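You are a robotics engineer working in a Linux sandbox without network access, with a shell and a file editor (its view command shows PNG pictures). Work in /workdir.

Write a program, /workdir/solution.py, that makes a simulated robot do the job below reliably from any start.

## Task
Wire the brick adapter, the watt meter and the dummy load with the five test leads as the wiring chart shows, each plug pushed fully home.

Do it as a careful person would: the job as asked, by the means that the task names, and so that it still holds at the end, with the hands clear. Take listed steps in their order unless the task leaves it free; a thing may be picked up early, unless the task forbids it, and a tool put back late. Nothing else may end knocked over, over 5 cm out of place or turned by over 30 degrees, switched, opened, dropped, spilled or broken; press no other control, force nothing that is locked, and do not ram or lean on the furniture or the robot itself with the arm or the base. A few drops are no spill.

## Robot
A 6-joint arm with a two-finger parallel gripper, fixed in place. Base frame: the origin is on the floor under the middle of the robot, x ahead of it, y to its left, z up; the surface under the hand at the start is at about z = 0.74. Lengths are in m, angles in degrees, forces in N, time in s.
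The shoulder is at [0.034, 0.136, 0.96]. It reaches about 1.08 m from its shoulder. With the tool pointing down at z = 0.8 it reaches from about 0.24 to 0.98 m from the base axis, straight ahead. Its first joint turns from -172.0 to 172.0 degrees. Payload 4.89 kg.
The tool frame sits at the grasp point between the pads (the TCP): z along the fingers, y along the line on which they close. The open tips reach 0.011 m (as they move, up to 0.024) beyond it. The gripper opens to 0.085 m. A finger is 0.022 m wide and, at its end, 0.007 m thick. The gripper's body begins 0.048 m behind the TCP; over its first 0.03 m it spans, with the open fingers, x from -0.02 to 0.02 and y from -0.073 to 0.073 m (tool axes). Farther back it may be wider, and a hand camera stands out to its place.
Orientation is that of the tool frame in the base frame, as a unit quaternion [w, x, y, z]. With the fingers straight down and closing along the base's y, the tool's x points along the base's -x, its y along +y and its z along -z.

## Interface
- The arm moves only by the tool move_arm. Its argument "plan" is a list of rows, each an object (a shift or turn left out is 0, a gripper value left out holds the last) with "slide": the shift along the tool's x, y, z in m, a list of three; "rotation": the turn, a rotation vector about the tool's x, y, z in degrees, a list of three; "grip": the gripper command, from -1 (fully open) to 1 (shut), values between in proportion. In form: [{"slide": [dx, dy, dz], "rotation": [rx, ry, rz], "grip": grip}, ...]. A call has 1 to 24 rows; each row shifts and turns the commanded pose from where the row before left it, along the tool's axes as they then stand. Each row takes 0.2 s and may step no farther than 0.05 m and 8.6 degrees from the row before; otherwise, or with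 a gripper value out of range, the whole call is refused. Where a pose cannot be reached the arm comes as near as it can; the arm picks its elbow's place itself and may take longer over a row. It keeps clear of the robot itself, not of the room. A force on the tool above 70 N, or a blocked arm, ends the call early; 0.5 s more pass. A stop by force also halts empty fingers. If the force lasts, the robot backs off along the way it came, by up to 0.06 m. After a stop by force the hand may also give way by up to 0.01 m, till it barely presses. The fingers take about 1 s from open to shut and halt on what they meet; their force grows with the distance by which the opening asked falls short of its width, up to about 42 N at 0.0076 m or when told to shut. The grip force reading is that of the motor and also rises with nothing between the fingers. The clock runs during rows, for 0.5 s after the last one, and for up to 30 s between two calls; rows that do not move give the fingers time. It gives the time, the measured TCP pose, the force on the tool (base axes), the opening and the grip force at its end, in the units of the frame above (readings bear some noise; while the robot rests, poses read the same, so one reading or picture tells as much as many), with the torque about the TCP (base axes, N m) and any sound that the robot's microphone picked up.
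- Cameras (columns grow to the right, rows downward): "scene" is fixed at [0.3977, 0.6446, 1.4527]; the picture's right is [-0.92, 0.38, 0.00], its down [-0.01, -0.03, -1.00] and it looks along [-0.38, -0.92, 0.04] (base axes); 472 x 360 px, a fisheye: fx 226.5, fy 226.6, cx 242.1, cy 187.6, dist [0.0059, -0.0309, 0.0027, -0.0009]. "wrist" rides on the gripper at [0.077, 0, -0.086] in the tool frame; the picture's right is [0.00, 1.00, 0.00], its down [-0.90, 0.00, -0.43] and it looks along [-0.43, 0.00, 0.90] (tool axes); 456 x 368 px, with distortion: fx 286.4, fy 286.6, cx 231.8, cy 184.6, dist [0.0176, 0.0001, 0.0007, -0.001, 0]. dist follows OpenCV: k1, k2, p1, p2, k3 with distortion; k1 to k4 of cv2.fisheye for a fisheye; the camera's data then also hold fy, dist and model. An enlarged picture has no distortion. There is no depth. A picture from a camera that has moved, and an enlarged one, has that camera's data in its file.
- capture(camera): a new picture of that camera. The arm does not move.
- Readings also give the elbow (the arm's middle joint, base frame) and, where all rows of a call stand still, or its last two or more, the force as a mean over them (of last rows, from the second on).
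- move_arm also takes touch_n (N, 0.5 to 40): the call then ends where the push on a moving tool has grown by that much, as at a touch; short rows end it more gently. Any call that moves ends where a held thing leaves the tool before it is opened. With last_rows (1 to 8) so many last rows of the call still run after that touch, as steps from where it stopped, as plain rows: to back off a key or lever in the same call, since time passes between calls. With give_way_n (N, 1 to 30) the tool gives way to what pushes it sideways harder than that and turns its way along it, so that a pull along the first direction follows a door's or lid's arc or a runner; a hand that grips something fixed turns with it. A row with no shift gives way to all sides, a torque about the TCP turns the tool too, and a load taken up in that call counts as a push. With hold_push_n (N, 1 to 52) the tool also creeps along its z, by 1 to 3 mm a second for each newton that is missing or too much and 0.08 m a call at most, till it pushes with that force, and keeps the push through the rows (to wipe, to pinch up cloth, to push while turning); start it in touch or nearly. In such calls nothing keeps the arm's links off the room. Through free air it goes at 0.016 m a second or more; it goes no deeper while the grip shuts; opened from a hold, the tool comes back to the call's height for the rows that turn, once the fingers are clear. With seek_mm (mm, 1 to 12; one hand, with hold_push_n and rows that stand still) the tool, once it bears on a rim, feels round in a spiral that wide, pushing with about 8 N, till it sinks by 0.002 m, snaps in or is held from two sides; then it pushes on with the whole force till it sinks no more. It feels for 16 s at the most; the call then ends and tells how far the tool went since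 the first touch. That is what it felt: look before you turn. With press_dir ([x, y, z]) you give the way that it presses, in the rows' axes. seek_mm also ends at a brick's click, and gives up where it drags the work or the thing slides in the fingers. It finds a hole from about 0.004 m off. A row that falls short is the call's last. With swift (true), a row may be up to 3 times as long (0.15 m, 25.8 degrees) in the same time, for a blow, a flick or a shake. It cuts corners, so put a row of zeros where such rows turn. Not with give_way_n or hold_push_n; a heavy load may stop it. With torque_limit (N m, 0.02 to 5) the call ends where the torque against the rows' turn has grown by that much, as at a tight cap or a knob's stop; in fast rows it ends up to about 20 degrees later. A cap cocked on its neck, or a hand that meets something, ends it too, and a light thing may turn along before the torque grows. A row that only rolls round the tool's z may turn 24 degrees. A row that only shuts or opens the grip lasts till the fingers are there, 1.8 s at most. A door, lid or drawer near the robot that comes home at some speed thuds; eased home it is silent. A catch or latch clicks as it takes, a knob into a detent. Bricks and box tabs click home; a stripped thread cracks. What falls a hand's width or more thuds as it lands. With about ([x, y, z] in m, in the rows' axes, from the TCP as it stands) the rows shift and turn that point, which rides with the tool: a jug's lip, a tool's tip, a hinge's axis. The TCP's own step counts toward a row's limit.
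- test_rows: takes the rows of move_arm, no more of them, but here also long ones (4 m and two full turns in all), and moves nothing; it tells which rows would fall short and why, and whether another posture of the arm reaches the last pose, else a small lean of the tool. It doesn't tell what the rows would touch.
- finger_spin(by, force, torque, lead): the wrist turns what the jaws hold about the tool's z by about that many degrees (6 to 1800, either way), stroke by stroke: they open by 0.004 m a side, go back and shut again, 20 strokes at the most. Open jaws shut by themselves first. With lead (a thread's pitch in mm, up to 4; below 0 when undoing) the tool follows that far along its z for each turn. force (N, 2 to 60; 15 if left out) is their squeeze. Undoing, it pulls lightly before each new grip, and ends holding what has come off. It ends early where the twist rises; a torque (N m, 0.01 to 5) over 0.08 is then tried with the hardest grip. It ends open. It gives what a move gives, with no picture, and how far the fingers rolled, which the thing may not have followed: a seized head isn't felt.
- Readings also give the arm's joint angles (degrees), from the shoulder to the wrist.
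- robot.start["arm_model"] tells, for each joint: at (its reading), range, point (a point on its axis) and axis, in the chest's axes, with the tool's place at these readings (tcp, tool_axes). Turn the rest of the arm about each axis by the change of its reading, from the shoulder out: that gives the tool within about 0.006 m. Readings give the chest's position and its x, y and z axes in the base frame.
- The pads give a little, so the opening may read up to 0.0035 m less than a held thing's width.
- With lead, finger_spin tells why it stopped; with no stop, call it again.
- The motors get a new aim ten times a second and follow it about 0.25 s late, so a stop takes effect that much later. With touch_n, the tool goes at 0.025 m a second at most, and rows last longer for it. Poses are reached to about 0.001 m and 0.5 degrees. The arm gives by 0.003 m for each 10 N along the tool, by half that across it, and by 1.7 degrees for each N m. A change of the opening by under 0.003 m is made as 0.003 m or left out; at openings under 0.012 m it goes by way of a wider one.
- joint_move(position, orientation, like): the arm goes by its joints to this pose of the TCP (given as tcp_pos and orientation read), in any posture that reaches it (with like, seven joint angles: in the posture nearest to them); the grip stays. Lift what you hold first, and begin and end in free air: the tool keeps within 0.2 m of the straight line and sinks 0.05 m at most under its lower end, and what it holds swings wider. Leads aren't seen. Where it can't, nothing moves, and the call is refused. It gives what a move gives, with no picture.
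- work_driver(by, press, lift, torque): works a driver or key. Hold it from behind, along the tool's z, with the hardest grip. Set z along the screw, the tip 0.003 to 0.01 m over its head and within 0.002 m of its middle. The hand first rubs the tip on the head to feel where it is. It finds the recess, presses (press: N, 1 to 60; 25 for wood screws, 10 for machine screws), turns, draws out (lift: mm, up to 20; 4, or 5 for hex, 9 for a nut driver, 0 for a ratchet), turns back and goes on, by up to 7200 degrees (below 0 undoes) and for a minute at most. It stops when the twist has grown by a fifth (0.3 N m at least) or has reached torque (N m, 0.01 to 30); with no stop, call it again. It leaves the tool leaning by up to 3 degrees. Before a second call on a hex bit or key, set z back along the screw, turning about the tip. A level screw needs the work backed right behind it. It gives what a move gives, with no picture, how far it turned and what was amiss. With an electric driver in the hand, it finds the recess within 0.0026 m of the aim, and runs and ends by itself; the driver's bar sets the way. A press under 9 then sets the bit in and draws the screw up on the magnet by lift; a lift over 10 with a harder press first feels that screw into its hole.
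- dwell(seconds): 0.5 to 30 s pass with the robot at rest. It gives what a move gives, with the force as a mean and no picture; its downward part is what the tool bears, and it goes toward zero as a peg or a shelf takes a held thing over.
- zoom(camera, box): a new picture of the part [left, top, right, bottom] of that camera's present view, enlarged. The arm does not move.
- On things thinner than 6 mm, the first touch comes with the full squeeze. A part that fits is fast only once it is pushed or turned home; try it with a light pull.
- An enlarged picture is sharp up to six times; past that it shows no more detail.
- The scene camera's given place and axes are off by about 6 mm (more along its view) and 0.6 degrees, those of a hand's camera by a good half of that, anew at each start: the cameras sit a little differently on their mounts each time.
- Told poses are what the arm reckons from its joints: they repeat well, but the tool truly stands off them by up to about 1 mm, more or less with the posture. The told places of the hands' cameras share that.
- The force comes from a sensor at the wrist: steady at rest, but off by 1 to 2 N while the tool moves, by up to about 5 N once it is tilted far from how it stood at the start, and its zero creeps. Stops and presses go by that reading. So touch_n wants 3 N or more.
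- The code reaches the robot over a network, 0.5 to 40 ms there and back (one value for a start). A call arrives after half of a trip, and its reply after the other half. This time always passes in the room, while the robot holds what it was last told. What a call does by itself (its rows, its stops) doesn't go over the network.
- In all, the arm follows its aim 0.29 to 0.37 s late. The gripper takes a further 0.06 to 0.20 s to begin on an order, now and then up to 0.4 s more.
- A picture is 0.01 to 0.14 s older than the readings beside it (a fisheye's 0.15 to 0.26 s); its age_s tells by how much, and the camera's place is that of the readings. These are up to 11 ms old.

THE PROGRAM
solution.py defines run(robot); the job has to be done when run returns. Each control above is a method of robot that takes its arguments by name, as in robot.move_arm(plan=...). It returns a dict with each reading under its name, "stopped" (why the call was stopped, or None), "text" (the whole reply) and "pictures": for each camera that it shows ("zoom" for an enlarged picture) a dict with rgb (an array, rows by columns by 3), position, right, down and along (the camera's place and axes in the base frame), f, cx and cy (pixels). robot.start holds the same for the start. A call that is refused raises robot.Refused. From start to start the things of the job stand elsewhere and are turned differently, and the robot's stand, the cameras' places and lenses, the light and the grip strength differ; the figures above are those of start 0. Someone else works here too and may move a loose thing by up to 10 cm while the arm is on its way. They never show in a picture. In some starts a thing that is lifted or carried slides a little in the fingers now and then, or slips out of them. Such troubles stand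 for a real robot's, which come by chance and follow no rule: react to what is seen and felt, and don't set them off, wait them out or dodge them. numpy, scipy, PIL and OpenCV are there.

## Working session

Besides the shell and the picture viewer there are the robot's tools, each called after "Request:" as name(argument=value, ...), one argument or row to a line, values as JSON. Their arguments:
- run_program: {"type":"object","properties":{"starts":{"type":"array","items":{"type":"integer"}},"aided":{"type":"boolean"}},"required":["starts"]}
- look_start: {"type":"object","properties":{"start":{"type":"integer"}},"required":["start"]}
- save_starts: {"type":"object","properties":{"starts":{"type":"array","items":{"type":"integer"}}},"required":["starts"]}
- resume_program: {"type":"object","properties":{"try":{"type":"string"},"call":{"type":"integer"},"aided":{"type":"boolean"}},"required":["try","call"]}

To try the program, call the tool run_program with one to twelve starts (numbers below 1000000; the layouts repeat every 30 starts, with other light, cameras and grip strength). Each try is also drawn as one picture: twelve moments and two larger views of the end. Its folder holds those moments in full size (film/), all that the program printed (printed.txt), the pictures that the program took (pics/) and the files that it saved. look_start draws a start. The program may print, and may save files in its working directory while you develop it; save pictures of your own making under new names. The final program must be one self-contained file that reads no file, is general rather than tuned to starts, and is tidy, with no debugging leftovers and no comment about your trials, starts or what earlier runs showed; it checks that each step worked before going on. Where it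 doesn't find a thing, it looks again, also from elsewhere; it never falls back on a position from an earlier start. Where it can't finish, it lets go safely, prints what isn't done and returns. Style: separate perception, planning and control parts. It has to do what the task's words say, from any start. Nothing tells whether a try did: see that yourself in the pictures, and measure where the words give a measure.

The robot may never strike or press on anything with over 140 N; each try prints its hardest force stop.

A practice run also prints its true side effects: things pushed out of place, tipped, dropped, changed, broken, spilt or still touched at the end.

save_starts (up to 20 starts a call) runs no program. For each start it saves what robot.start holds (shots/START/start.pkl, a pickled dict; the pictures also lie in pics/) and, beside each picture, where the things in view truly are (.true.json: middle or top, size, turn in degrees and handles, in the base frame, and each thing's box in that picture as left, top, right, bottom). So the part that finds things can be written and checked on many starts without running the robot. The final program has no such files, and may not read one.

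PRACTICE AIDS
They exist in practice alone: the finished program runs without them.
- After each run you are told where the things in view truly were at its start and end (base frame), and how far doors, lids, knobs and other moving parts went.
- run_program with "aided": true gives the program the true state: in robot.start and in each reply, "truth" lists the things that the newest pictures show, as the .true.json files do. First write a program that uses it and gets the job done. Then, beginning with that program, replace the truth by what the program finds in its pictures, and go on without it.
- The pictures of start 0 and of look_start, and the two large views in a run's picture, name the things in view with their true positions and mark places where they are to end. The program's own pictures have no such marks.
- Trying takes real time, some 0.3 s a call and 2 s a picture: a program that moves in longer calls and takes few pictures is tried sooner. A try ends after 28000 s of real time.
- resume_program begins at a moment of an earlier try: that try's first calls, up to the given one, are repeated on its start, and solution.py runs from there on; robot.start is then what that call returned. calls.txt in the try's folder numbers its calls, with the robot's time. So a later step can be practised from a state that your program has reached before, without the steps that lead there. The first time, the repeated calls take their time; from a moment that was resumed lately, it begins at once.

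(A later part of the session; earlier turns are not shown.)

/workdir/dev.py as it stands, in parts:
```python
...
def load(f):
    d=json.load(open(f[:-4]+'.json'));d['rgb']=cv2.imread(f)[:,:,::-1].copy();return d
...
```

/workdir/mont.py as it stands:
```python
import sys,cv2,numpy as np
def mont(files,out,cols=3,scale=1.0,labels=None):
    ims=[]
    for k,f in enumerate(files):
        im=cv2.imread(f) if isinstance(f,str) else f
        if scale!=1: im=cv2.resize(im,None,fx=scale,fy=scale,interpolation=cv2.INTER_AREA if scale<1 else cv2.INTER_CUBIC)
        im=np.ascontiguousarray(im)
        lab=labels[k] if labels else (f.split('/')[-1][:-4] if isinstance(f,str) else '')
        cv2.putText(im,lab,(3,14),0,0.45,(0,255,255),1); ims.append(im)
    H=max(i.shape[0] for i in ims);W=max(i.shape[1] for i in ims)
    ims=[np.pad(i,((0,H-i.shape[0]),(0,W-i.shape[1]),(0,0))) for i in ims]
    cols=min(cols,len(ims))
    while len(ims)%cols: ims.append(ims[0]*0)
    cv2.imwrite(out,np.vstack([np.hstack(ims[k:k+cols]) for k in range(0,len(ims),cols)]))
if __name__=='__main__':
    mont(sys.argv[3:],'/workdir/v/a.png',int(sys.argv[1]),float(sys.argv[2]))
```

```bash
cd /workdir && cat src/00_head.py src/21_plan.py src/30_arm.py
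```

```text
"""Wire the brick adapter, the watt meter and the dummy load as the wiring chart shows."""
import collections
import contextlib
import copy
import functools
import itertools
from dataclasses import dataclass, field, replace

import cv2
import numpy as np
from scipy import ndimage, optimize
from scipy.spatial import cKDTree
from scipy.spatial.transform import Rotation

# ======================================================================================
# What is known of the things and of the hand (metres, degrees, newtons)
# ======================================================================================

UP = np.array([0.0, 0.0, 1.0])
NOMINAL_TABLE_Z = 0.74
COLOURS = ("red", "black", "orange", "blue", "green")

# A plug, along its axis from the front face of its body towards the tip of its pin.
PIN_LENGTH, BODY_LENGTH, TAIL_LENGTH, BODY_RADIUS = 0.014, 0.030, 0.040, 0.006
PLUG_PROFILE = 0.001 * np.array([(14, 0), (14, 1.0), (12, 1.85), (0, 1.85), (0, 5), (-1, 6), (-28, 6),
                                 (-30, 4.8), (-30, 4), (-40, 2.8), (-40, 0)])

CAMERA_IN_TOOL = np.array([0.077, 0.0, -0.086])
CAMERA_PITCH = 25.5
FULL_OPENING = 0.085


@dataclass(frozen=True)
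class BoxModel:
    """An instrument. Its frame lies mid-row on the panel: x along the sockets, y to the front."""
    name: str
    case: str
    discs: tuple
    labels: tuple
    half_length: float
    back: float
    height: float
    front: float = 0.032
    pitch: float = 0.035


# The case is named by the lead colour that it could be taken for.
BOX_MODELS = (
    BoxModel("watt meter", "orange", ("green", "black", "red", "black", "red"),
             ("SENSE", "OUT -", "OUT +", "IN -", "IN +"), 0.0925, 0.078, 0.048),
    BoxModel("dummy load", "blue", ("red", "black", "green"), ("LOAD +", "LOAD -", "SENSE"), 0.0625, 0.100, 0.050),
    BoxModel("brick adapter", "black", ("black", "red"), ("GND", "12 V"), 0.055, 0.078, 0.050),
)
DISC_RADIUS = 0.009
CHART_BEHIND, CHART_HEIGHT, CHART_LEAN = 0.125, 0.27, 27.0


def unit(v):
    return np.asarray(v, float) / max(np.linalg.norm(v), 1e-12)


def heading(azimuth):
    return np.array([np.cos(np.radians(azimuth)), np.sin(np.radians(azimuth)), 0.0])


def azimuth_of(v):
    return float(np.degrees(np.arctan2(v[1], v[0])))


def wrap(angle):
    return (angle + 180.0) % 360.0 - 180.0


def turn(axis, angle):
    return Rotation.from_rotvec(np.radians(angle) * np.asarray(axis, float)).as_matrix()


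PICK_OPENING, PINCH_OPENING = 0.022, 0.017
FULL_DEPTH, FIRM_DEPTH = 0.007, 0.0025
GRIP_ALONG = -0.0215
PLUG_ALONE, PLUG_WITH_CABLE = TAIL_LENGTH - 0.003, TAIL_LENGTH + 0.012
PAD_CORNER = np.array([-0.011, 0.0, 0.024])
VIEWPOINTS = (0, 0.02, 14), (0.1, 0.05, 0), (-0.12, 0.05, 0), (0, -0.08, 18), (0, 0.14, 20)
SHUT_OUT_COST = 600
HANG_TILT, HANG_OFFSET, HANG_LENGTH = 20.0, 0.075, 0.29


@dataclass
class Bench:
    """What the robot knows of the work place."""
    boxes: dict
    table_z: float
    wiring: dict = None
    seated: dict = field(default_factory=dict)
    leads: LeadMap = None

    def __post_init__(self):
        """Notes the middle of the row of instruments, and the azimuth of the way from there to the front."""
        places = np.array([box.origin for box in self.boxes.values()])
        self.middle = places.mean(0)
        across = np.linalg.svd((places - self.middle)[:, :2])[2][1]
        facing = sum(heading(box.yaw + 90)[:2] for box in self.boxes.values())
        self.front = azimuth_of(across * np.sign(across @ facing)) % 360

    def point(self, along, ahead):
        """The point at the panels' height so far along the row and so far in front of it."""
        return self.middle + along * heading(self.front - 90) + ahead * heading(self.front)

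    def overview(self, along, ahead, tilt):
        """A pose from which the camera looks down at such a point and takes in the whole work."""
        return pose_looking(self.point(along, ahead), 0.46, self.front, tilt)

    def is_in_front(self, point):
        return (point - self.middle) @ heading(self.front) > 0.035 and self.floor_under(point) == self.table_z

    def place(self, socket):
        return self.boxes[socket[0]].sockets()[socket[1]]

    def label(self, socket):
        return f"{self.boxes[socket[0]].model.labels[socket[1]]} of the {socket[0]}"

    def open_sockets(self, colour):
        return [socket for socket in self.wiring[colour] if socket not in self.seated]

    def anchor(self, colour):
        """Where a lead is plugged in already, if anywhere."""
        return next((self.place(socket) for socket in self.wiring[colour] if socket in self.seated), None)

    def floor_under(self, point):
        tops = [box.origin[2] for box in self.boxes.values()
                if box.distance([*point[:2], self.table_z]) < 0 and point[2] > box.origin[2]]
        return max(tops + [self.table_z])

    def clearance(self, points, radii=0.0, apart_from=None, plug_height=PLUG_WITH_CABLE):
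        """The least distance of points or balls from the instruments, the leaning chart, and the
        seated plugs with the stiff first bit of their cables."""
        gaps = [box.distance(points) for box in self.boxes.values()]
        for socket in self.seated:
            if socket != apart_from:
                offset = points - self.place(socket)
                offset[:, 2] -= np.clip(offset[:, 2], 0, plug_height)
                gaps.append(np.linalg.norm(offset, axis=1) - BODY_RADIUS)
        ahead, height = (points - self.middle) @ heading(self.front) + CHART_BEHIND, points[:, 2] - self.table_z
        sine, cosine = np.sin(np.radians(CHART_LEAN)), np.cos(np.radians(CHART_LEAN))
        gaps.append(np.maximum(ahead * cosine + height * sine, height - CHART_HEIGHT))
        return float((np.min(gaps, 0) - radii).min())


@dataclass
class Grasp:
    """Where the hand comes down on a plug, how wide open, and how far the pads reach past the plug's axis."""
    pose: Pose
    opening: float
    depth: float
    cost: float


def grasp_at(bench, plug, slant, roll, opening=PICK_OPENING):
    """The hand's pose on a plug with its fingers at a slant to the plug's axis, as deep as the
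    floor allows; and how far the pads then reach past the axis."""
    over = turn(plug.axis, roll) @ unit(UP - plug.axis * plug.axis[2] + 1e-6 * heading(bench.front))
    sine, cosine = np.sin(np.radians(slant)), np.cos(np.radians(slant))
    x, z = sine * plug.axis + cosine * over, cosine * plug.axis - sine * over
    square = slant > 80
    pose = pose_placing(PAD_CORNER * [not square, 1, 1], plug.at(-0.015 if square else GRIP_ALONG) - FULL_DEPTH * over,
                        *angles_of(np.column_stack([x, np.cross(z, x), z])))
    lowest = pose.to_room(hand_points(opening))[:, 2].min()
    rise = max(0.0, bench.floor_under(plug.middle) - lowest) / max(over[2], 0.05)
    return pose.shifted(rise * over), FULL_DEPTH - rise


def held_in(pose, plug):
    """Where a plug is in the tool frame once the fingers have closed on it at a pose."""
    return Plug(pose.to_tool(plug.face) * [1, 0, 1], unit(plug.axis @ pose.axes * [1, 0, 1]))


def arm_room(bench, kinematics, pose):
    """How far the forearm and the wrist keep from everything at a pose; below zero if it is out of reach."""
    joints = kinematics.joints_for(pose)
    return -1.0 if joints is None else bench.clearance(*kinematics.links(joints))


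def wind_wrist(bench, kinematics, pose):
    """The pose with the wrist wound so that the arm can come down to it; None if it cannot."""
    for azimuth in (pose.azimuth % 360, pose.azimuth % 360 + 360):
        wound = Pose(pose.position, azimuth, pose.tilt, pose.lean)
        if (azimuth < 400 and arm_room(bench, kinematics, wound) > 0.003
                and kinematics.reaches(wound.shifted(0.06 * UP))):
            return wound
    return None


def hand_is_clear(bench, pose, floor, opening=PICK_OPENING):
    points = pose.to_room(hand_points(opening))
    points[:, 2] = np.maximum(points[:, 2], floor + 0.004)
    return bench.clearance(points) > 0.003


def finger_room(bench, clutter, pose, floor, opening=PICK_OPENING):
    """How far each low part of the open fingers, and of what they sweep in shutting, keeps from other leads."""
    reach = opening / 2 + 0.007
    points = pose.to_room(list(itertools.product(np.linspace(-0.011, 0.011, 9), np.linspace(-reach, reach, 15),
                                                 0.024 - np.arange(0, 0.016, 0.003))))
    points = points[points[:, 2] < floor + 0.007]
    return bench.leads.lookup(clutter, points) if len(points) else np.array([0.05])


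def plan_grasp(bench, kinematics, clutter, plug):
    """A grasp that leaves the pin free and lets the wrist stand the plug upright; None if there is none."""
    floor, steep, best = bench.floor_under(plug.middle), plug.axis[2] < -0.3, None
    rolls = (0, 8, -8, 20, -20, 40, -40, 70, -70) if steep else (0, 7, -7)
    options = itertools.product((40, 46, 52), rolls, (0, 6, -6, 11, -11))
    for cost, slant, roll, skew in sorted((s - 40 + abs(r) + 2 * abs(k), s, r, k) for s, r, k in options):
        if best and best.cost <= cost:
            break
        axis = turn(UP, skew) @ plug.axis
        pose, depth = grasp_at(bench, Plug(plug.at(GRIP_ALONG) - GRIP_ALONG * axis, axis), slant, roll)
        if depth < 0.0035 or abs(pose.lean) > 35 or not hand_is_clear(bench, pose, floor):
            continue
        room = finger_room(bench, clutter, pose, floor).min()
        pose = wind_wrist(bench, kinematics, pose) if room > 0.001 else None
        if pose:
            cost += 2000 * max(0.0, 0.005 - room) + 500 * max(0.0, 0.025 - arm_room(bench, kinematics, pose))
            if not best or cost < best.cost:
                best = Grasp(pose, PICK_OPENING, depth, cost)
    return best


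def lying_plug(bench, middle, azimuth):
    axis = heading(azimuth)
    return Plug(np.array([*middle[:2], bench.table_z + BODY_RADIUS]) + axis * BODY_LENGTH / 2, axis)


def spot_worth(bench, kinematics, clutter, plug):
    """How good a spot is for a plug to lie at and be taken from; None if it will not do."""
    inside = bench.leads.lookup(bench.leads.mat_depth, plug.middle)
    if inside < 0.035:
        return None
    pose, _ = grasp_at(bench, plug, 46, 0)
    pose.azimuth %= 360
    hand, arm = bench.clearance(pose.to_room(hand_points(PICK_OPENING))), arm_room(bench, kinematics, pose)
    if hand < 0.006 or arm < -0.01:
        return None
    free = bench.leads.lookup(clutter, plug.at(GRIP_ALONG))
    return np.minimum([inside, hand, arm, free], [0.06, 0.03, 0.05, 0.04]) @ [300, 400, 500, 300]


def plan_pinches(bench, kinematics, clutter, plug):
    """Holds that are good enough to draw a plug away from what crowds it, the better ones first."""
    floor, pinches = bench.floor_under(plug.middle), []
    rolls = (0, 7, -7, 12, -12, 16, -16, 20, -20, 25, -25)
    holds = (90, 0), (90, 0.012), (90, -0.012), (65, 0), (45, 0), (115, 0)
    for roll, (slant, along), flip in itertools.product(rolls, holds, (False, True)):
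        pose, depth = grasp_at(bench, Plug(plug.at(along), plug.axis), slant, roll, PINCH_OPENING)
        if flip:
            pose = Pose(pose.position, pose.azimuth + 180, -pose.tilt, -pose.lean)
        if depth < -0.002 or not hand_is_clear(bench, pose, floor, PINCH_OPENING):
            continue
        pose = wind_wrist(bench, kinematics, pose)
        if pose:
            crowding = np.sqrt(np.mean(finger_room(bench, clutter, pose, floor, PINCH_OPENING) < 0.003))
            cost = abs(roll) + 250 * abs(along) + 25 * crowding + 15 * (depth < FIRM_DEPTH)
            pinches.append(Grasp(pose, PINCH_OPENING, depth, cost))
        if len(pinches) == 9:
            break
    return sorted(pinches, key=lambda pinch: pinch.cost)


def plan_shift(bench, kinematics, clutter, colour, plug):
    """A pinch on a plug, and the pose that brings it to where it can be taken properly; None if there is none.
    Fingers that have to lean too far to hold the plug rake it out sideways instead."""
    anchor, level = bench.anchor(colour), unit(plug.axis * [1, 1, 0])
    root = plug.middle - 0.25 * level if anchor is None else anchor
    pinches, spots = plan_pinches(bench, kinematics, clutter, plug), []
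    if pinches and pinches[0].depth < FIRM_DEPTH:
        pose, side = pinches[0].pose, np.cross(UP, level)
        return pinches[0], pose.shifted(-0.06 * np.sign(side @ pose.axes[:, 2]) * side)
    pinches = [pinch for pinch in pinches if pinch.depth >= FIRM_DEPTH]
    for along, ahead in itertools.product(np.arange(-0.36, 0.37, 0.02), np.arange(0.08, 0.25, 0.02)):
        place = bench.point(along, ahead)
        reach, way = np.linalg.norm((place - root)[:2]), np.linalg.norm((place - plug.middle)[:2])
        if anchor is None:
            fitting = reach > 0.23 and way < (0.14 if bench.is_in_front(plug.middle) else 0.3)
        else:
            fitting = 0.215 < reach < 0.26
        if pinches and fitting and way > 0.02:
            spot = lying_plug(bench, place, azimuth_of(place - root))
            worth = spot_worth(bench, kinematics, clutter, spot)
            if worth is not None:
                spots.append((worth - 60 * way, spot))
    flatten = turn(np.cross(level, UP), -np.degrees(np.arcsin(plug.axis[2])))
    for (_, spot), pinch in itertools.product(sorted(spots, key=lambda item: -item[0])[:20], pinches):
        azimuth, tilt, lean = angles_of(turn(UP, azimuth_of(spot.axis) - azimuth_of(level)) @ flatten @ pinch.pose.axes)
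        azimuth = pinch.pose.azimuth + wrap(azimuth - pinch.pose.azimuth)
        pose = pose_placing(pinch.pose.to_tool(plug.middle), spot.middle, azimuth, tilt, lean)
        if (arm_room(bench, kinematics, pose) > 0.003 and kinematics.reaches(pose.shifted(0.06 * UP))
                and hand_is_clear(bench, pose, bench.table_z)):
            return pinch, pose
    return None


def upright_pose(held, place, azimuth):
    """The pose in which a held plug stands upright with its front face at a place."""
    tilt = -np.degrees(np.arctan2(held.axis[0], held.axis[2]))
    return pose_placing(held.tip, place - PIN_LENGTH * UP, azimuth, tilt)


def room_at_socket(bench, pose, held, socket, plug_height=PLUG_WITH_CABLE):
    """How far the hand and the held plug, standing upright near a socket, keep from the other plugs."""
    ring = BODY_RADIUS * np.array([heading(angle) for angle in range(0, 360, 30)])
    points = np.vstack([pose.to_room(hand_points(PICK_OPENING)), pose.to_room(held.face) + ring])
    points[:, 2] = np.maximum(points[:, 2], bench.place(socket)[2] + 0.01)
    return bench.clearance(points, apart_from=socket, plug_height=plug_height)


def plan_brush(bench, kinematics, pose, held, socket, way):
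    """The end of the level stroke with which the held plug's pin gets farthest along a way."""
    strokes = [np.zeros(3)]
    for swerve in (0, 20, -20, 40, -40, 55, -55):
        for stroke in np.outer(np.linspace(0.05, 1, 15), turn(UP, swerve) @ way):
            end = pose.shifted(stroke)
            if room_at_socket(bench, end, held, socket) < -0.002 or arm_room(bench, kinematics, end) < 0.003:
                break
            strokes.append(stroke)
    return pose.shifted(max(strokes, key=lambda stroke: stroke @ way))


def plan_arch(bench, kinematics, mouth, colour):
    """A way up that draws the slack out of the held plug's cable, and a way down that arches it to the back."""
    anchor, back = bench.anchor(colour), -heading(bench.front)
    span = np.zeros(3) if anchor is None else anchor - bench.place(bench.open_sockets(colour)[0])
    top = max(0.0, np.linalg.norm(span) - 0.09) * unit(span) + 0.2 * UP
    return ([kinematics.within_reach(mouth.shifted(offset)) for offset in way]
            for way in ((0.06 * UP, top), (0.12 * UP + 0.05 * back, 0.05 * UP + 0.03 * back)))


def insertion_azimuths(bench, kinematics, held, socket, plug_height=PLUG_WITH_CABLE):
    """The sides from which the hand can work at a socket, each with the room that it has there."""
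    found = {}
    for azimuth in bench.boxes[socket[0]].yaw + 90 + np.arange(-60, 81, 10):
        pose = upright_pose(held, bench.place(socket), azimuth)
        room = room_at_socket(bench, pose, held, socket, plug_height)
        among_cables = any(np.linalg.norm((pose.to_room(CAMERA_IN_TOOL) - bench.place(other))[:2]) < 0.07
                           for other in bench.seated)
        if (room > 0.001 and not among_cables and arm_room(bench, kinematics, pose) > 0.01
                and kinematics.reaches(pose.shifted(0.07 * UP + 0.03 * heading(azimuth)))):
            found[azimuth] = min(room, 0.006)
    return found


def working_sides(bench, kinematics, held, socket):
    """The free sides of a socket; failing those, the ones where the hand bends a neighbour's cable aside."""
    return (insertion_azimuths(bench, kinematics, held, socket)
            or insertion_azimuths(bench, kinematics, held, socket, PLUG_ALONE))


def shuts_out(bench, kinematics, colour):
    """Whether a lead, once plugged in, would keep the hand from a socket that is still open."""
    plug = lying_plug(bench, bench.point(0, 0.2), bench.front)
    held = held_in(grasp_at(bench, plug, 40, 0)[0], plug)
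    later = replace(bench, seated=bench.seated | dict.fromkeys(bench.wiring[colour], colour))
    return any(not insertion_azimuths(later, kinematics, held, socket)
               and insertion_azimuths(bench, kinematics, held, socket)
               for other in later.wiring for socket in later.open_sockets(other))


def plan_press(bench, kinematics, socket, gap):
    """The pose with the fingers about the sleeve of a plug that stands so high in a socket, and the
    pose before it; None if there is none."""
    sleeve = bench.place(socket) + (gap + BODY_LENGTH + 0.004) * UP
    for azimuth in bench.boxes[socket[0]].yaw + 90 + np.array([0, 10, -10, 20, 50, 60, 70]):
        pose = pose_placing(PAD_CORNER * UP, sleeve, azimuth, -18)
        before = pose.shifted(0.015 * UP + 0.03 * heading(azimuth))
        if kinematics.reaches(pose, before):
            return pose, before
    return None


@dataclass
class Delivery:
    """Where a plug goes and from which side. A lead's first plug goes by way of a pose from which
    the hanging lead is let down, so that its other plug comes to lie in the open."""
    socket: tuple
    azimuth: float
    hang: Pose = None


def plan_second_end(bench, kinematics, held, colour):
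    """Works from the roomiest side, and from as near the front as may be."""
    socket, = bench.open_sockets(colour)
    sides = working_sides(bench, kinematics, held, socket)
    if not sides:
        return None
    return Delivery(socket, max(sides, key=lambda azimuth: 5000 * sides[azimuth] - abs(azimuth - bench.front)))


def plan_first_end(bench, kinematics, clutter, held, colour):
    """The cable arches away from the hand, so the free plug is landed off to the hand's side, and
    comes to point between the two ways."""
    @functools.cache
    def landing(socket, way, pointing):
        spot = lying_plug(bench, bench.place(socket) + 0.215 * heading(way), pointing)
        return spot, spot_worth(bench, kinematics, clutter, spot)

    options = []
    for socket in bench.wiring[colour]:
        sides = working_sides(bench, kinematics, held, socket)
        for way, (azimuth, room) in itertools.product(bench.front + np.arange(-64, 65, 8), sides.items()):
            if 40 < abs(azimuth - way) < 120:
                spot, worth = landing(socket, way, round(way + 0.42 * (azimuth - way), -1))
                if worth is not None:
                    worth += 1000 * room - 0.1 * abs(abs(azimuth - way) - 75) - 0.03 * abs(azimuth - bench.front)
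                    options.append((worth, socket, azimuth, spot))
    for _, socket, azimuth, spot in sorted(options, key=lambda option: -option[0]):
        over = spot.face + HANG_OFFSET * heading(azimuth) + (HANG_LENGTH + 0.03) * UP
        hang = pose_placing(held.face, over, azimuth, upright_pose(held, over, azimuth).tilt + HANG_TILT)
        if kinematics.reaches(hang):
            log("first end", socket, round(azimuth), spot.middle[:2], round(azimuth_of(spot.middle - bench.place(socket))), round(azimuth_of(spot.axis)), round(_))  # DEBUG
            return Delivery(socket, azimuth, hang)
    return None


def plan_delivery(bench, kinematics, clutter, held, colour):
    if bench.anchor(colour) is None:
        return plan_first_end(bench, kinematics, clutter, held, colour)
    return plan_second_end(bench, kinematics, held, colour)


def lead_order(bench):
    """The unfinished leads: a half-plugged one first, then short spans before those that arch over
    them, and far sockets before the near ones that the hand has to reach across."""
    def rank(colour):
        a, b = (bench.place(socket) for socket in bench.wiring[colour])
        return len(bench.open_sockets(colour)), np.linalg.norm(a - b) - 0.5 * np.linalg.norm((a + b)[:2] / 2)

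    return sorted((colour for colour in bench.wiring if bench.open_sockets(colour)), key=rank)


def loose_plugs(bench, colour):
    """The plugs of a colour on the map, apart from any that stands in a socket."""
    def is_seated(plug):
        sight = unit(bench.leads.eye - plug.middle)
        return any(np.linalg.norm(np.cross(bench.place(socket) + 0.015 * UP - plug.middle, sight)) < 0.016
                   for socket, seated in bench.seated.items() if seated == colour)

    plugs = [plug for plug in bench.leads.plugs(colour) if not is_seated(plug)]
    log(colour, [(p.middle[:2].round(3).tolist(), round(azimuth_of(p.axis)), round(p.score, 2)) for p in plugs])  # DEBUG
    return plugs


def choose_plug(bench, kinematics, tried, dearest):
    """The colour and the plug to take next, given those tried in vain; None if no plug is in sight
    whose cost is below the dearest."""
    options = []
    for rank, colour in enumerate(lead_order(bench)):
        clutter, wanted = bench.leads.clutter(colour), len(bench.open_sockets(colour))
        lead_cost = 15 * rank + (SHUT_OUT_COST if shuts_out(bench, kinematics, colour) else 100 * wanted)
        for number, plug in enumerate(loose_plugs(bench, colour)):
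            lying = lying_plug(bench, plug.middle, azimuth_of(plug.axis))
            grasp = plan_grasp(bench, kinematics, clutter, lying)
            if grasp:
                cost = grasp.cost + 0.08 * abs(grasp.pose.azimuth - 150)
            else:
                shift = plan_shift(bench, kinematics, clutter, colour, lying)
                cost = 60 + (shift[0].cost if shift else 70)
            repeats = sum(other == colour and np.linalg.norm(place - plug.middle) < 0.04 for other, place in tried)
            cost += lead_cost + 150 * (number >= wanted) + 45 * repeats
            if cost < dearest:
                options.append((cost, colour, plug))
        if options and min(option[0] for option in options) < 215 + 15 * rank:
            break
    return min(options, key=lambda option: option[0])[1:] if options else None


# ======================================================================================
# Control
# ======================================================================================

class Setback(Exception):
    """A step did not work; the job looks again and tries anew."""


class Arm:
    """Straight moves, the gripper and the hand camera."""

    def __init__(self, robot):
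        self.robot = robot
        self.reading = robot.start
        self.aim = self.pose
        self.lens = robot.capture(camera="wrist")["pictures"]["wrist"]
        self.mount = np.zeros(7)

    @property
    def pose(self):
        azimuth, tilt, lean = angles_of(Rotation.from_quat(self.reading["orientation"], scalar_first=True).as_matrix())
        joints = self.reading["joint angles"]
        wound = 180 + joints[0] - joints[6]
        return Pose(np.array(self.reading["tcp_pos"]), wound + wrap(azimuth - wound), tilt, lean)

    @property
    def opening(self):
        return self.reading["opening"]

    @property
    def force(self):
        return np.array(self.reading["force"])

    @property
    def holding(self):
        return 0.002 < self.opening < 0.016 and self.reading["finger_force"] > 8

    def call(self, control, **arguments):
        try:
            return getattr(self.robot, control)(**arguments)
        except self.robot.Refused as refusal:
            raise Setback(f"{control} was refused: {refusal}") from refusal

    def move(self, *goals, step=0.04, opening=None, **options):
        """Goes through poses in straight lines; True if it was neither stopped nor fell short."""
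        poses = [self.aim]
        for start, goal in itertools.pairwise((self.aim, *goals)):
            count = int(np.ceil(max(np.linalg.norm(goal.position - start.position) / step,
                                    np.linalg.norm(goal.angles - start.angles) / 7.0, 1)))
            poses += [start.towards(goal, k / count) for k in range(1, count + 1)]
        rows = [{"slide": last.to_tool(pose.position).tolist(), "rotation": last.turn_to(pose).tolist()}
                for last, pose in itertools.pairwise(poses)]
        if opening is not None:
            rows[0]["grip"] = 1 - 2 * opening / FULL_OPENING
        for part in np.array_split(np.arange(len(rows)), (len(rows) + 23) // 24):
            self.reading = self.call("move_arm", plan=[rows[k] for k in part], **options)
            self.aim, pose = poses[part[-1] + 1], self.pose
            if "heard" in self.reading: log("   heard", self.reading["heard"])  # DEBUG
            slack = 1 + np.linalg.norm(self.force) / 6
            astray = (np.linalg.norm(pose.position - self.aim.position) > 0.006 * slack
                      or np.linalg.norm(pose.turn_to(self.aim)) > 2 * slack)
            if self.reading["stopped"] or astray:
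                log("   stop:", self.reading["stopped"] or "ASTRAY " + self.reading["text"][:200].replace("\n", "|"), self.reading["tcp_pos"], self.reading["force"])  # DEBUG
                self.aim = pose
                return False
        return True

    def travel(self, *goals, **options):
        if not self.move(*goals, **options):
            raise Setback(f"the arm did not get there: {self.reading['stopped'] or 'it fell short'}")

    def settle(self, seconds=0.5):
        """Rests in free air and takes the measured pose as the commanded one."""
        self.reading = self.call("dwell", seconds=seconds)
        self.aim = self.pose

    def nudge(self, goal):
        """Goes to a pose close by, and makes up for what the arm falls short of it."""
        self.travel(goal, step=0.01)
        for _ in range(2):
            self.aim = self.pose
            if np.linalg.norm(goal.position - self.aim.position) < 0.0004:
                break
            self.travel(goal, goal)

    def grip(self, opening):
        self.reading = self.call("move_arm", plan=[{"grip": 1 - 2 * opening / FULL_OPENING}])

    def zoom(self, middle=None, times=1.0):
        """A view of the part of the picture around a pixel."""
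        size = np.array(self.lens["rgb"].shape[1::-1], float)
        half = size / (2 * times)
        middle = size / 2 if middle is None else np.clip(middle, half, size - half)
        box = [int(round(edge)) for edge in (*(middle - half), *(middle + half))]
        return View(self.call("zoom", camera="wrist", box=box)["pictures"]["zoom"], self.mount)

    def look_at(self, point, width):
        """A view centred on a point, about so wide there."""
        x, y, z = (self.pose.to_tool(point) - CAMERA_IN_TOOL) @ turn([0, 1, 0], -CAMERA_PITCH)
        local = (np.array([y, -x, z]) - self.mount[:3]) @ Rotation.from_rotvec(self.mount[3:6]).as_matrix()
        scale = self.lens["f"] / max(local[2], 0.01)
        times = np.clip(self.lens["rgb"].shape[1] / (scale * width), 1, 6)
        return self.zoom([self.lens["cx"], self.lens["cy"]] + scale * local[:2], times)

    def tiles(self):
        """Enlarged views that together cover the picture ahead of the fingers."""
        height, width = self.lens["rgb"].shape[:2]
        return [self.zoom((u * width, v * height), 2.5) for v in (0.2, 0.5) for u in (0.5, 0.2, 0.8)]
```

```bash
cd /workdir && cat src/12_leads.py | sed -n '/^def cable_scores/,$p'; cat t16.py t17.py; cat mk6.py b2.py b3.py; cat lg.sh sm.sh; cat src/90_debug.py; cat build.py ed.py
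```

```text
def cable_scores(views, faces, socket, gains):
    """Courses that a cable could take past a socket, as their azimuths and offsets from it; and how
    well each shows in all views, by colour. A plug's face, which bears a cable down, is so high in each view."""
    shapes = itertools.product(np.radians(range(0, 360, 10)), np.arange(0, 0.016, 0.001),
                               np.arange(0.002, 0.04, 0.002), (-44, -28, -16, -8, 0, 8, 16), (-0.4, 0, 0.4))
    angle, offset, height, bend, slope = np.array(list(shapes), np.float32).T.reshape(5, 36, -1)
    ridge_maps, scores = [cable_ridges(view, socket, gains) for view in views], -0.2 * (height[..., None] > 0.021)
    for along in np.outer((-1, 1), np.linspace(0.008, 0.022, 6)).flat:
        across = offset + bend * along ** 2
        x, y = across * np.cos(angle) - along * np.sin(angle), across * np.sin(angle) + along * np.cos(angle)
        seen = []
        for view, face, ridges in zip(views, faces, ridge_maps):
            points = socket + np.stack([x, y, np.minimum(height, face - 0.002) + slope * along], -1)
            seen.append(view.sample(ridges, points))
        scores = scores + np.min(seen, 0) / 12
    return np.degrees(angle).ravel(), offset.ravel(), scores.reshape(-1, len(COLOURS))


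def cable_over(views, faces, socket, gains):
    """The level way from a socket to a cable at rest that a plug would pinch there; None if there is none."""
    ways, offsets, scores = cable_scores(views, faces, socket, gains)
    best = scores.max(1).argmax()
    cable_over.last = (scores.max(), offsets[best] * 1000, COLOURS[scores[best].argmax()])  # DEBUG
    return heading(ways[best]) if scores.max() > 0.5 and offsets[best] < PINCH_RADIUS else None


def loop_hangs_over(view, face, socket, colour, gains):
    """Whether the held plug's own cable, which moves with the hand, may hang between it and a socket."""
    _, offsets, scores = cable_scores([view], [face], socket, gains)
    loop_hangs_over.last = scores[offsets < PINCH_RADIUS, COLOURS.index(colour)].max()  # DEBUG
    return scores[offsets < PINCH_RADIUS, COLOURS.index(colour)].max() > 0.84


class LeadMap:
    """A map of a level plane that tells, for each colour, where its lead lies."""

    CELL = 0.001

    def __init__(self, views, low, high, z, boxes, gains):
        self.eye = views[0].origin
        self.grid = plane_grid(low, high, z, self.CELL)
        self.seen = np.zeros(self.grid.shape[:2], bool)
        self.mat, self.on_box = np.zeros_like(self.seen), np.zeros_like(self.seen)
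        self.layers = {colour: np.zeros(self.seen.shape, np.float32) for colour in COLOURS}
        for view in views:
            self._add(view, boxes, gains)

    def _add(self, view, boxes, gains):
        def covered(solid):
            return view.sample(view.mask_of(solid), self.grid) > 0

        fresh = view.past_fingers(self.grid, 2) & ~self.seen
        distance = (self.grid[0, 0, 2] - view.origin[2]) / view.rays(np.array(view.rgb.shape[1::-1]) / 2)[2]
        for colour, layer in colour_layers(view, gains, distance, COLOURS).items():
            self.layers[colour][fresh] = view.sample(layer, self.grid)[fresh]
        grey = np.hypot(*chroma(cv2.blur(view.rgb * gains, (3, 3))))
        self.mat[fresh] = view.sample(grey, self.grid)[fresh] < 0.11
        for box in boxes:
            case = fresh & covered(box.corners(0.002))
            self.on_box |= case
            self.layers[box.model.case][case & ~covered(box.corners(-0.005)[1::2])] = 0.3
        self.seen |= fresh

    def lookup(self, layer, points):
        index = (np.asarray(points)[..., 1::-1] - self.grid[0, 0, 1::-1]) / self.CELL
        flat = ndimage.map_coordinates(np.asarray(layer, np.float32), index.reshape(-1, 2).T, order=1)
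        return flat.reshape(index.shape[:-1])

    def plugs(self, colour):
        """The plug-shaped patches of a colour, best first."""
        layer = self.layers[colour]
        thick = cv2.GaussianBlur(layer, (0, 0), 4.0)
        found = []
        for i, j in np.argwhere((thick > 0.55) & (thick == ndimage.maximum_filter(thick, 13))):
            found.append(self._match_plug(layer, self.grid[i, j]))
        plugs = []
        for score, plug in sorted(found, key=lambda item: -item[0]):
            needed = 0.8 if self.lookup(self.on_box, plug.middle) else 0.45
            if score > needed and all(np.linalg.norm(plug.middle - other.middle) > 0.02 for other in plugs):
                plugs.append(plug)
                plug.score = score  # DEBUG
        return plugs

    def _match_plug(self, layer, near):
        x, y = np.meshgrid(np.arange(-40, 41), np.abs(np.arange(-11, 12)))
        body = (np.abs(x) <= 14) & (y <= 5)
        tail = (x < -15) & (y <= np.where(x > -24, 3, 2))
        around = ((y >= 8) & (np.abs(x) < 24)) | ((x > 16) & (x < 24) & (y >= 3)) | ((x > 33) & (y <= 4))
        kernel = (0.75 * body / body.sum() + 0.25 * tail / tail.sum() - 0.9 * around / around.sum())
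        window = plane_grid((-0.054, -0.016), (0.0545, 0.0165), 0.0, self.CELL)
        best = (-1.0, None)
        for azimuth in range(0, 360, 6):
            points = near + window @ turn(UP, azimuth).T
            index = ((points[..., :2] - self.grid[0, 0, :2]) / self.CELL).astype(np.float32)
            patch = cv2.remap(layer, index, None, cv2.INTER_LINEAR)
            _, score, _, (j, i) = cv2.minMaxLoc(cv2.matchTemplate(patch, kernel.astype(np.float32), cv2.TM_CCORR))
            if score > best[0]:
                best = (score, Plug(points[i + 11, j + 40 + 15], heading(azimuth)))
        return best

    def clutter(self, colour):
        """For each cell, the distance to the nearest lead of another colour."""
        others = np.max([layer for name, layer in self.layers.items() if name != colour], 0) > 0.5
        others = ndimage.binary_opening(others & ~self.on_box, np.ones((3, 3)))
        return cv2.distanceTransform((~others).astype(np.uint8), cv2.DIST_L2, 5) * self.CELL

    def mat_depth(self):
        """For each cell, how far inside the work mat it lies."""
        labels, _ = ndimage.label(ndimage.binary_opening(self.mat, np.ones((5, 5))))
        areas = np.bincount(labels.ravel())
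        inside = np.zeros(labels.shape, np.uint8)
        cells = np.argwhere((labels > 0) & (areas[labels] > 4000))
        if len(cells):
            cv2.fillConvexPoly(inside, cv2.convexHull(cells[:, ::-1].astype(np.int32)), 1)
        return cv2.distanceTransform(np.pad(inside, 1), cv2.DIST_L2, 5)[1:-1, 1:-1] * self.CELL


from dev import *
import dev; dev.log=lambda *a:0
res=[]
for r in sorted(glob.glob('runs/019_start*')+glob.glob('runs/02[04]_start*'))[int(sys.argv[1])::2]:
    r=os.path.basename(r); d,P=cable_pairs(r)
    for n,s,p,V in P:
        w,o,sc=cable_scores(V,[.06,.022],p,d['g'])
        near=sc[o<PINCH_RADIUS]; c=near.max(0).argmax(); k=near[:,c].argmax()
        res.append((r,n,s,COLOURS[c],near.max(),sc[:,c].max(),o[o<PINCH_RADIUS][k]))
pickle.dump(res,open(f'v/near{sys.argv[1]}.pkl','wb'))
from dev import *
res=sorted(sum([pickle.load(open(f,'rb')) for f in glob.glob('v/near?.pkl')],[]),key=lambda e:-e[4])
print(len(res),np.histogram([e[4] for e in res],np.arange(0,1.01,.05))[0])
ims=[];lab=[]
for r,n,s,c,a,b,o in res[:30]:
    ims.append(zoom_of(r)[n+2]);lab.append(f'{r[-3:]} {n} {c[:3]} {a:.2f} {b:.2f} {o*1000:.0f}')
mont(ims,'v/a.png',6,.5,lab)
"""mk6.py run call body.py -> e6.py : resume an insertion of a final-build run (call = first cable look)"""
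from dev import *
run,n=sys.argv[1],int(sys.argv[2])
d,P=cable_pairs(run)
sock=[s for m,s,*_ in P if m==n][0]
st=dict(d,seated={s:COL[s] for m,s,*_ in P if m<n and s!=sock},wiring=WIRING)
open('e6.py','w').write(f'''

def run(robot):
    import pickle
    d = pickle.loads({pickle.dumps(st)!r})
    job = Job(robot); job.arm.mount = d['mount']; job.gains = d['g']
    job.bench = Bench({{n: Box([m for m in BOX_MODELS if m.name == n][0], b['origin'], b['yaw']) for n, b in d['B'].items()}}, d['z'], d['wiring'], d['seated'])
    arm, bench, socket, colour = job.arm, job.bench, {sock!r}, {COL[sock]!r}
    arm.settle(); azimuth = arm.pose.azimuth
    plug = lying_plug(bench, bench.point(0, 0.2), bench.front)
    held = held_in(grasp_at(bench, plug, 40, 0)[0], plug)
'''+open(sys.argv[3]).read())
print(sock,st['seated'])
    held, mouth, free = job.enter(colour, held, socket, azimuth)
    job.push_home(colour, held, socket, mouth, free)
    box = lambda: [(np.round(t['centre'],4), t['tilt']) for t in SPY.last.get('truth', []) if socket[0] in t['name']]
    for k in range(12):
        arm.move(arm.aim.shifted(.002*UP), step=.001); f=arm.force
        arm.zoom(); log('pull', arm.pose.position[2], f[2], box(), truth(colour, bench.place(socket)+.013*UP)[1][2])
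        if f[2] < -25: break
    print(' '*600)
#!/bin/bash
# lg.sh run pattern
grep -E "${2:-.}" runs/$1/printed.txt | grep -v '^ *$' | sed 's/array//g; s/np.float64//g; s/the force on the tool changed by as much as was asked; the commanded pose now lies on the row.s line, as far along as the tool got//; s/stopped in row/row/; s/; the commanded pose is now the measured one//; s/  */ /g' | cut -c1-${3:-170}
#!/bin/bash
for d in runs/$1_start*; do r=$(basename $d); echo "== $r $(grep -c 'GAP' $d/printed.txt) $(grep -o 'real [0-9]*' $d/printed.txt)"; ./lg.sh $r 'SETBACK|SHIFT|SHOUL|missed|MOVED|blocked|limit|left|ASTRAY|thud|Stopped|Error|Trace' ${2:-140} | head -${3:-12}; done
import time as _time, pickle as _pickle
np.set_printoptions(precision=4, suppress=True, linewidth=200)
class Spy:
    def __init__(s, r): s.r = r; s.start = r.start; s.Refused = r.Refused; s.n = 0; s.last = r.start; s.t = 0
    def __getattr__(s, k):
        f = getattr(s.r, k)
        def g(**kw):
            s.n += 1; s.last = f(**kw); s.t = s.last.get('t', s.t)
            for p in s.last.get('pictures', {}).values(): p['n'] = s.n
            return s.last
        return g
SPY = None
def log(*a):
    print(f"[{SPY.n} {SPY.t:.0f}s]", *[round(float(x), 4) if isinstance(x, (float, np.floating)) else x for x in a])
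def keep(tag, **kw):
    def c(v):
        if isinstance(v, View): return v.picture
        if isinstance(v, (list, tuple)): return [c(x) for x in v]
        if isinstance(v, dict): return {k: c(x) for k, x in v.items()}
        if isinstance(v, Box): return dict(name=v.model.name, origin=v.origin, yaw=v.yaw)
        if hasattr(v, '__dataclass_fields__'): return c(dict(vars(v)))
        return v
    _pickle.dump(c(kw), open(f"k{SPY.n:04d}_{tag}.pkl", "wb"))
def truth(colour, near):
    T = [t for t in SPY.last.get('truth', []) if t['name'] == colour + ' banana plug']
    if T:
        t = min(T, key=lambda t: np.linalg.norm(t['centre'] - near)); return 'err', (np.array(t['centre']) - near).round(4), t['yaw'], t['tilt']
def scene(tag, P, half=55):
    if not WATCH: return
    if not hasattr(SPY.r, '_sc'): SPY.r._sc = SPY.capture(camera='scene')['pictures']['scene']
    c = SPY.r._sc
    d = np.array([c['right'], c['down'], c['along']]) @ (np.array(P) - c['position'])
    r = np.hypot(d[0], d[1]); th = np.arctan2(r, d[2]); u, v = c['cx'] + c['f'] * th * d[0] / r, c['cy'] + c['f'] * th * d[1] / r
    try: z = SPY.zoom(camera='scene', box=[u - half, v - half * .76, u + half, v + half * .76])
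    except Exception: return
    cv2.imwrite(f"s{SPY.n:04d}_{tag}.jpg", z['pictures']['zoom']['rgb'][:, :, ::-1])
_run = run
def run(robot):
    global SPY
    SPY = Spy(robot); t = _time.time()
    try: _run(SPY)
    finally: print(' ' * 2000); log('real', _time.time() - t, 'cpu', _time.process_time())
"""python3 build.py [final|watch|dev] [extra file replacing the 4x job files]"""
import glob,sys,re
mode=sys.argv[1] if len(sys.argv)>1 else 'dev'
fs=sorted(glob.glob('/workdir/src/[0-8]*.py'))+sys.argv[2:]
s=''.join(open(f).read() for f in fs)
if mode=='final':
    s=''.join(l for l in s.splitlines(True) if not l.rstrip().endswith('# DEBUG')).rstrip()+'\n'
else: s+=f"\nWATCH={mode=='watch'}\n"+open('/workdir/src/90_debug.py').read()
compile(s,'solution.py','exec')
open('/workdir/solution.py','w').write(s)
def sub(f,a,b,n=1):
    import glob
    f=glob.glob(f'/workdir/src/{f}*')[0]
    s=open(f).read()
    assert s.count(a)>=1,('missing',f,a)
    assert n==0 or s.count(a)==n,('count',s.count(a),a)
    open(f,'w').write(s.replace(a,b))
def between(f,a,b,new):
    import glob
    f=glob.glob(f'/workdir/src/{f}*')[0]
    s=open(f).read();i=s.index(a);j=s.index(b,i+1) if b else len(s)
    open(f,'w').write(s[:i]+new+s[j:])
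```

```bash
cd /workdir && cp v/final_024.py solution.py && ls runs | tail -30 && sed -n '1,/^def cable_scores/p' src/12_leads.py && ls v/*.pkl; cat dev.py
```

```text
019_start129
020_start128
020_start130
020_start131
020_start132
020_start133
020_start134
020_start135
020_start136
020_start137
020_start138
020_start139
020_start140
021_start140
022_start140
023_start133
024_start141
024_start142
024_start143
024_start144
024_start145
024_start146
024_start147
024_start148
024_start149
024_start150
024_start164
024_start166
025_start142
026_start142
# ---- leads and plugs -----------------------------------------------------------------

LEAD_CHROMA = {"red": (1.15, -0.1), "orange": (0.68, -1.05), "blue": (-0.52, 0.58), "green": (-0.75, -0.56)}
PINCH_RADIUS = 0.0095


@dataclass
class Plug:
    """A plug's pose: the middle of its body's front face, and the way that its pin points."""
    face: np.ndarray
    axis: np.ndarray

    def at(self, along):
        return self.face + np.multiply.outer(along, self.axis)

    @property
    def tip(self):
        return self.at(PIN_LENGTH)

    @property
    def middle(self):
        return self.at(-BODY_LENGTH / 2)


def likeness(rgb, colour, ground):
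    """From 0 to 1, how much each pixel looks like a lead of a colour on ground of a given brightness."""
    u, v = chroma(rgb)
    if colour == "black":
        return np.clip(0.5 + 3.5 * (0.55 - rgb.max(-1) / ground), 0, 1) * np.clip(3.0 - 9 * np.hypot(u, v), 0, 1)
    a, b = LEAD_CHROMA[colour]
    along, across = (u * a + v * b) / (a * a + b * b), (v * a - u * b) / (a * a + b * b)
    hue_error = np.abs(np.arctan2(across, along)) - 0.2 * np.clip((rgb.max(-1) - 215) / 20, 0, 1)
    return np.clip(0.5 + 4.0 * (along - 0.52), 0, 1) * np.clip(3.2 - 8 * hue_error, 0, 1)


def disc_kernel(width):
    return cv2.getStructuringElement(cv2.MORPH_ELLIPSE, (2 * int(width / 2) + 1,) * 2)


def colour_layers(view, gains, distance, colours, sheen=5.0):
    """The likeness to each colour of a view of leads at a distance. Glints are taken out, and on
    black a sheen of so many millimetres."""
    millimetre = 0.001 * view.f / distance
    rgb = cv2.GaussianBlur(view.rgb * gains, (0, 0), max(0.7, 0.3 * millimetre))
    small = cv2.resize(rgb[..., 1], None, fx=1 / millimetre, fy=1 / millimetre, interpolation=cv2.INTER_AREA)
    small = cv2.morphologyEx(cv2.medianBlur(small, 5), cv2.MORPH_CLOSE, disc_kernel(27))
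    ground = cv2.resize(small, rgb.shape[1::-1]) + 1
    return {colour: cv2.morphologyEx(likeness(rgb, colour, ground), cv2.MORPH_CLOSE,
                                     disc_kernel((sheen if colour == "black" else 2.0) * millimetre))
            for colour in colours}


def plug_shows(view, plug, colour, gains):
    """Whether a plug's body, or at least a strip of it beside any sheen, is seen where it should be."""
    layer = colour_layers(view, gains, np.linalg.norm(plug.middle - view.origin), [colour])[colour]
    strips = np.outer((-0.004, 0, 0.004), unit(np.cross(plug.axis, plug.middle - view.origin)))
    return view.sample(layer, plug.at(np.linspace(-0.027, -0.003, 13)) + strips[:, None]).mean(1).max() > 0.5


def cable_ridges(view, socket, gains):
    """For each colour, how much each pixel near a socket looks like the middle of a cable."""
    distance = np.linalg.norm(socket - view.origin)
    millimetre, ridges = 0.001 * view.f / distance, []
    for layer in colour_layers(view, gains, distance, COLOURS, 1.2).values():
        slender = cv2.morphologyEx(layer, cv2.MORPH_TOPHAT, disc_kernel(7.5 * millimetre))
        narrow, wide = (cv2.GaussianBlur(slender, (0, 0), blur * millimetre) for blur in (1.3, 4.0))
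        ridges.append(np.clip(2 * (narrow - wide), 0, 1))
    return np.dstack(ridges)


def cable_scores(views, faces, socket, gains):
v/near0.pkl
v/near1.pkl
v/single19.pkl
v/single20.pkl
import glob,json,sys,time,pickle,os,re
import numpy as np,cv2
sys.path.insert(0,'/workdir')
from mont import mont
np.set_printoptions(precision=4,suppress=True,linewidth=170)
for _f in sorted(glob.glob('/workdir/src/[0-8]*.py')): exec(compile(open(_f).read(),_f,'exec'))
def load(f):
    d=json.load(open(f[:-4]+'.json'));d['rgb']=cv2.imread(f)[:,:,::-1].copy();return d
def zooms(run): return sorted(glob.glob(f'/workdir/runs/{run}/pics/*zoom.png'),key=lambda f:int(os.path.basename(f).split('_')[0]))
def K(run,tag): return [(os.path.basename(f)[1:5],pickle.load(open(f,'rb'))) for f in sorted(glob.glob(f'/workdir/runs/{run}/k*_{tag}.pkl'))]
def bgr(v): return np.ascontiguousarray(np.asarray(v.rgb if hasattr(v,'rgb') else v['rgb'])[:,:,::-1]).astype(np.uint8)
def dots(im,px,col=(0,255,255)):
    for p in np.reshape(px,(-1,2)): cv2.circle(im,tuple(int(round(x*8)) for x in p),8,col,-1,cv2.LINE_AA,3)
    return im
def unbox(B): return {n:Box([m for m in BOX_MODELS if m.name==n][0],b['origin'],b['yaw']) for n,b in B.items()}
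def unplug(d): return Plug(d['face'],d['axis'])
def log(*a): print(*a)
def kin_of(run): return Kinematics(pickle.load(open(f'/workdir/shots/{int(run.split("start")[1])%30}/start.pkl','rb')))
def bench_of(d):
    b=Bench(unbox(d['B']),d['z'],d['wiring'],dict(d['seated']));b.wiring={c:tuple(tuple(s) for s in w) for c,w in b.wiring.items()}
    T=[View(p,d['mount']) for p in d['T']];area=np.array([b.point(a,c) for a in (-.42,.42) for c in (-.14,.34)])
    b.leads=LeadMap(T,area.min(0),area.max(0),d['z']+.005,b.boxes.values(),d['g']);return b
HELD=Plug(np.array([.0073,0,.037]),unit([.64,0,.77]))
def zoom_of(run):
    """call number -> picture file"""
    calls=[int(l.split()[0]) for l in open(f'/workdir/runs/{run}/calls.txt') if l.split()[-1]=='zoom']
    return dict(zip(calls,zooms(run)))
def socket_views(run):
    """per insertion: list of (n, View), place, gains, colour"""
    Z=zoom_of(run);out=[];cur=[]
    ev=sorted([(int(n),'h',d) for n,d in K(run,'hand')]+[(int(n),'s',d) for n,d in K(run,'seated')]+[(int(n),'v',0) for n,d in K(run,'stereo')],key=lambda e:e[0])
    for n,k,d in ev:
        if k=='h' and n+1 in Z: cur.append((n+1,View(load(Z[n+1]),d['mount'])))
        elif k=='s' and cur: out.append((cur,d['S'],d['g'],d['c']));cur=[]
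        else: cur=[]
    return out
def keep(*a,**k): pass
def replay_setup(run):
    """A Job with the calibration of a recorded run."""
    cache=f'/workdir/runs/{run}/setup.pkl'
    if not os.path.exists(cache):
        files=iter(zooms(run))
        class A:
            mount=np.zeros(7)
            def zoom(s,*a): return View(load(next(files)),s.mount)
            look_at=zoom
        j=Job.__new__(Job); j.arm=A(); j.bench=None; j.rise=lambda:0; j.view_from=lambda p:0
        j.find_instruments()
        pickle.dump(dict(mount=j.arm.mount,g=j.gains,z=j.bench.table_z,B={n:dict(origin=b.origin,yaw=b.yaw) for n,b in j.bench.boxes.items()}),open(cache,'wb'))
    return pickle.load(open(cache,'rb'))
def cable_pairs(run):
    """(call, socket, place, [high view, low view]) for each look for cables"""
    d=replay_setup(run); Z=zoom_of(run); B=unbox(d['B']); out=[]
    J={n:json.load(open(f[:-4]+'.json')) for n,f in Z.items()}
    for n in Z:
        if n+2 in Z and n+1 not in Z and np.linalg.norm(np.array(J[n]['position'])-J[n+2]['position']-[0,0,.038])<.003:
            V=[View(load(Z[k]),d['mount']) for k in (n,n+2)]
            s,p=min((((name,k),p) for name,b in B.items() for k,p in enumerate(b.sockets())),key=lambda e:np.linalg.norm(V[1].project(e[1]+.008*UP)-[228,184]))
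            q=fit_disc(V[0],p,d['g'],.005)
            out.append((n,s,p if q is None else q,V))
    return d,out
WIRING={'red':(('watt meter',4),('brick adapter',1)),'black':(('watt meter',3),('brick adapter',0)),'orange':(('dummy load',0),('watt meter',2)),'blue':(('dummy load',1),('watt meter',1)),'green':(('dummy load',2),('watt meter',0))}
COL={s:c for c in WIRING for s in WIRING[c]}
```

```bash
cd /workdir && python3 t17.py && python3 - <<'E'
import pickle,glob
res=sorted(sum([pickle.load(open(f,'rb')) for f in glob.glob('v/near?.pkl')],[]),key=lambda e:-e[4])
for r in res[:34]: print(r[0],r[1],r[2],r[3],*[round(float(x),3) for x in r[4:]])
E
```

```text
360 [  0  39  18  16  10   8  50 134  44  10   2   5   5   9   2   5   2   1   0   0]
020_start133 625 ('watt meter', 1) green 0.852 0.855 0.009
024_start143 393 ('watt meter', 1) green 0.831 0.852 0.009
019_start124 513 ('watt meter', 2) green 0.801 0.815 0.009
024_start143 404 ('watt meter', 1) green 0.791 0.939 0.009
019_start128 282 ('watt meter', 1) green 0.791 0.791 0.001
019_start122 517 ('watt meter', 2) green 0.778 0.878 0.008
024_start149 539 ('watt meter', 2) green 0.777 0.777 0.009
020_start130 661 ('watt meter', 2) green 0.777 0.834 0.009
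024_start142 644 ('dummy load', 0) green 0.737 0.912 0.005
024_start142 493 ('dummy load', 1) green 0.721 0.721 0.008
024_start150 611 ('brick adapter', 0) red 0.68 0.703 0.007
024_start149 549 ('watt meter', 2) green 0.679 0.868 0.007
024_start143 542 ('watt meter', 2) green 0.676 0.676 0.009
024_start143 531 ('watt meter', 2) green 0.671 0.671 0.009
024_start143 553 ('watt meter', 2) green 0.666 0.666 0.009
024_start141 550 ('watt meter', 2) green 0.665 0.665 0.007
020_start130 639 ('watt meter', 2) green 0.655 0.655 0.007
020_start130 650 ('watt meter', 2) green 0.653 0.653 0.007
024_start142 482 ('dummy load', 1) green 0.65 0.65 0.006
019_start125 537 ('watt meter', 2) green 0.649 0.649 0.008
019_start125 548 ('watt meter', 2) green 0.622 0.622 0.008
019_start125 526 ('watt meter', 2) green 0.613 0.613 0.007
024_start141 541 ('watt meter', 2) green 0.61 0.61 0.005
019_start120 510 ('brick adapter', 0) red 0.602 0.602 0.008
024_start141 572 ('watt meter', 2) green 0.599 0.599 0.007
024_start142 633 ('dummy load', 0) green 0.589 0.589 0.006
019_start128 421 ('watt meter', 2) green 0.586 0.758 0.008
024_start141 561 ('watt meter', 2) green 0.584 0.584 0.007
019_start120 521 ('brick adapter', 0) red 0.56 0.578 0.009
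024_start141 583 ('watt meter', 2) green 0.544 0.544 0.007
024_start148 379 ('watt meter', 1) green 0.54 0.866 0.009
019_start121 326 ('dummy load', 1) green 0.49 0.49 0.006
024_start146 199 ('watt meter', 0) green 0.487 0.487 0.005
020_start139 647 ('dummy load', 2) blue 0.487 0.639 0.009
```

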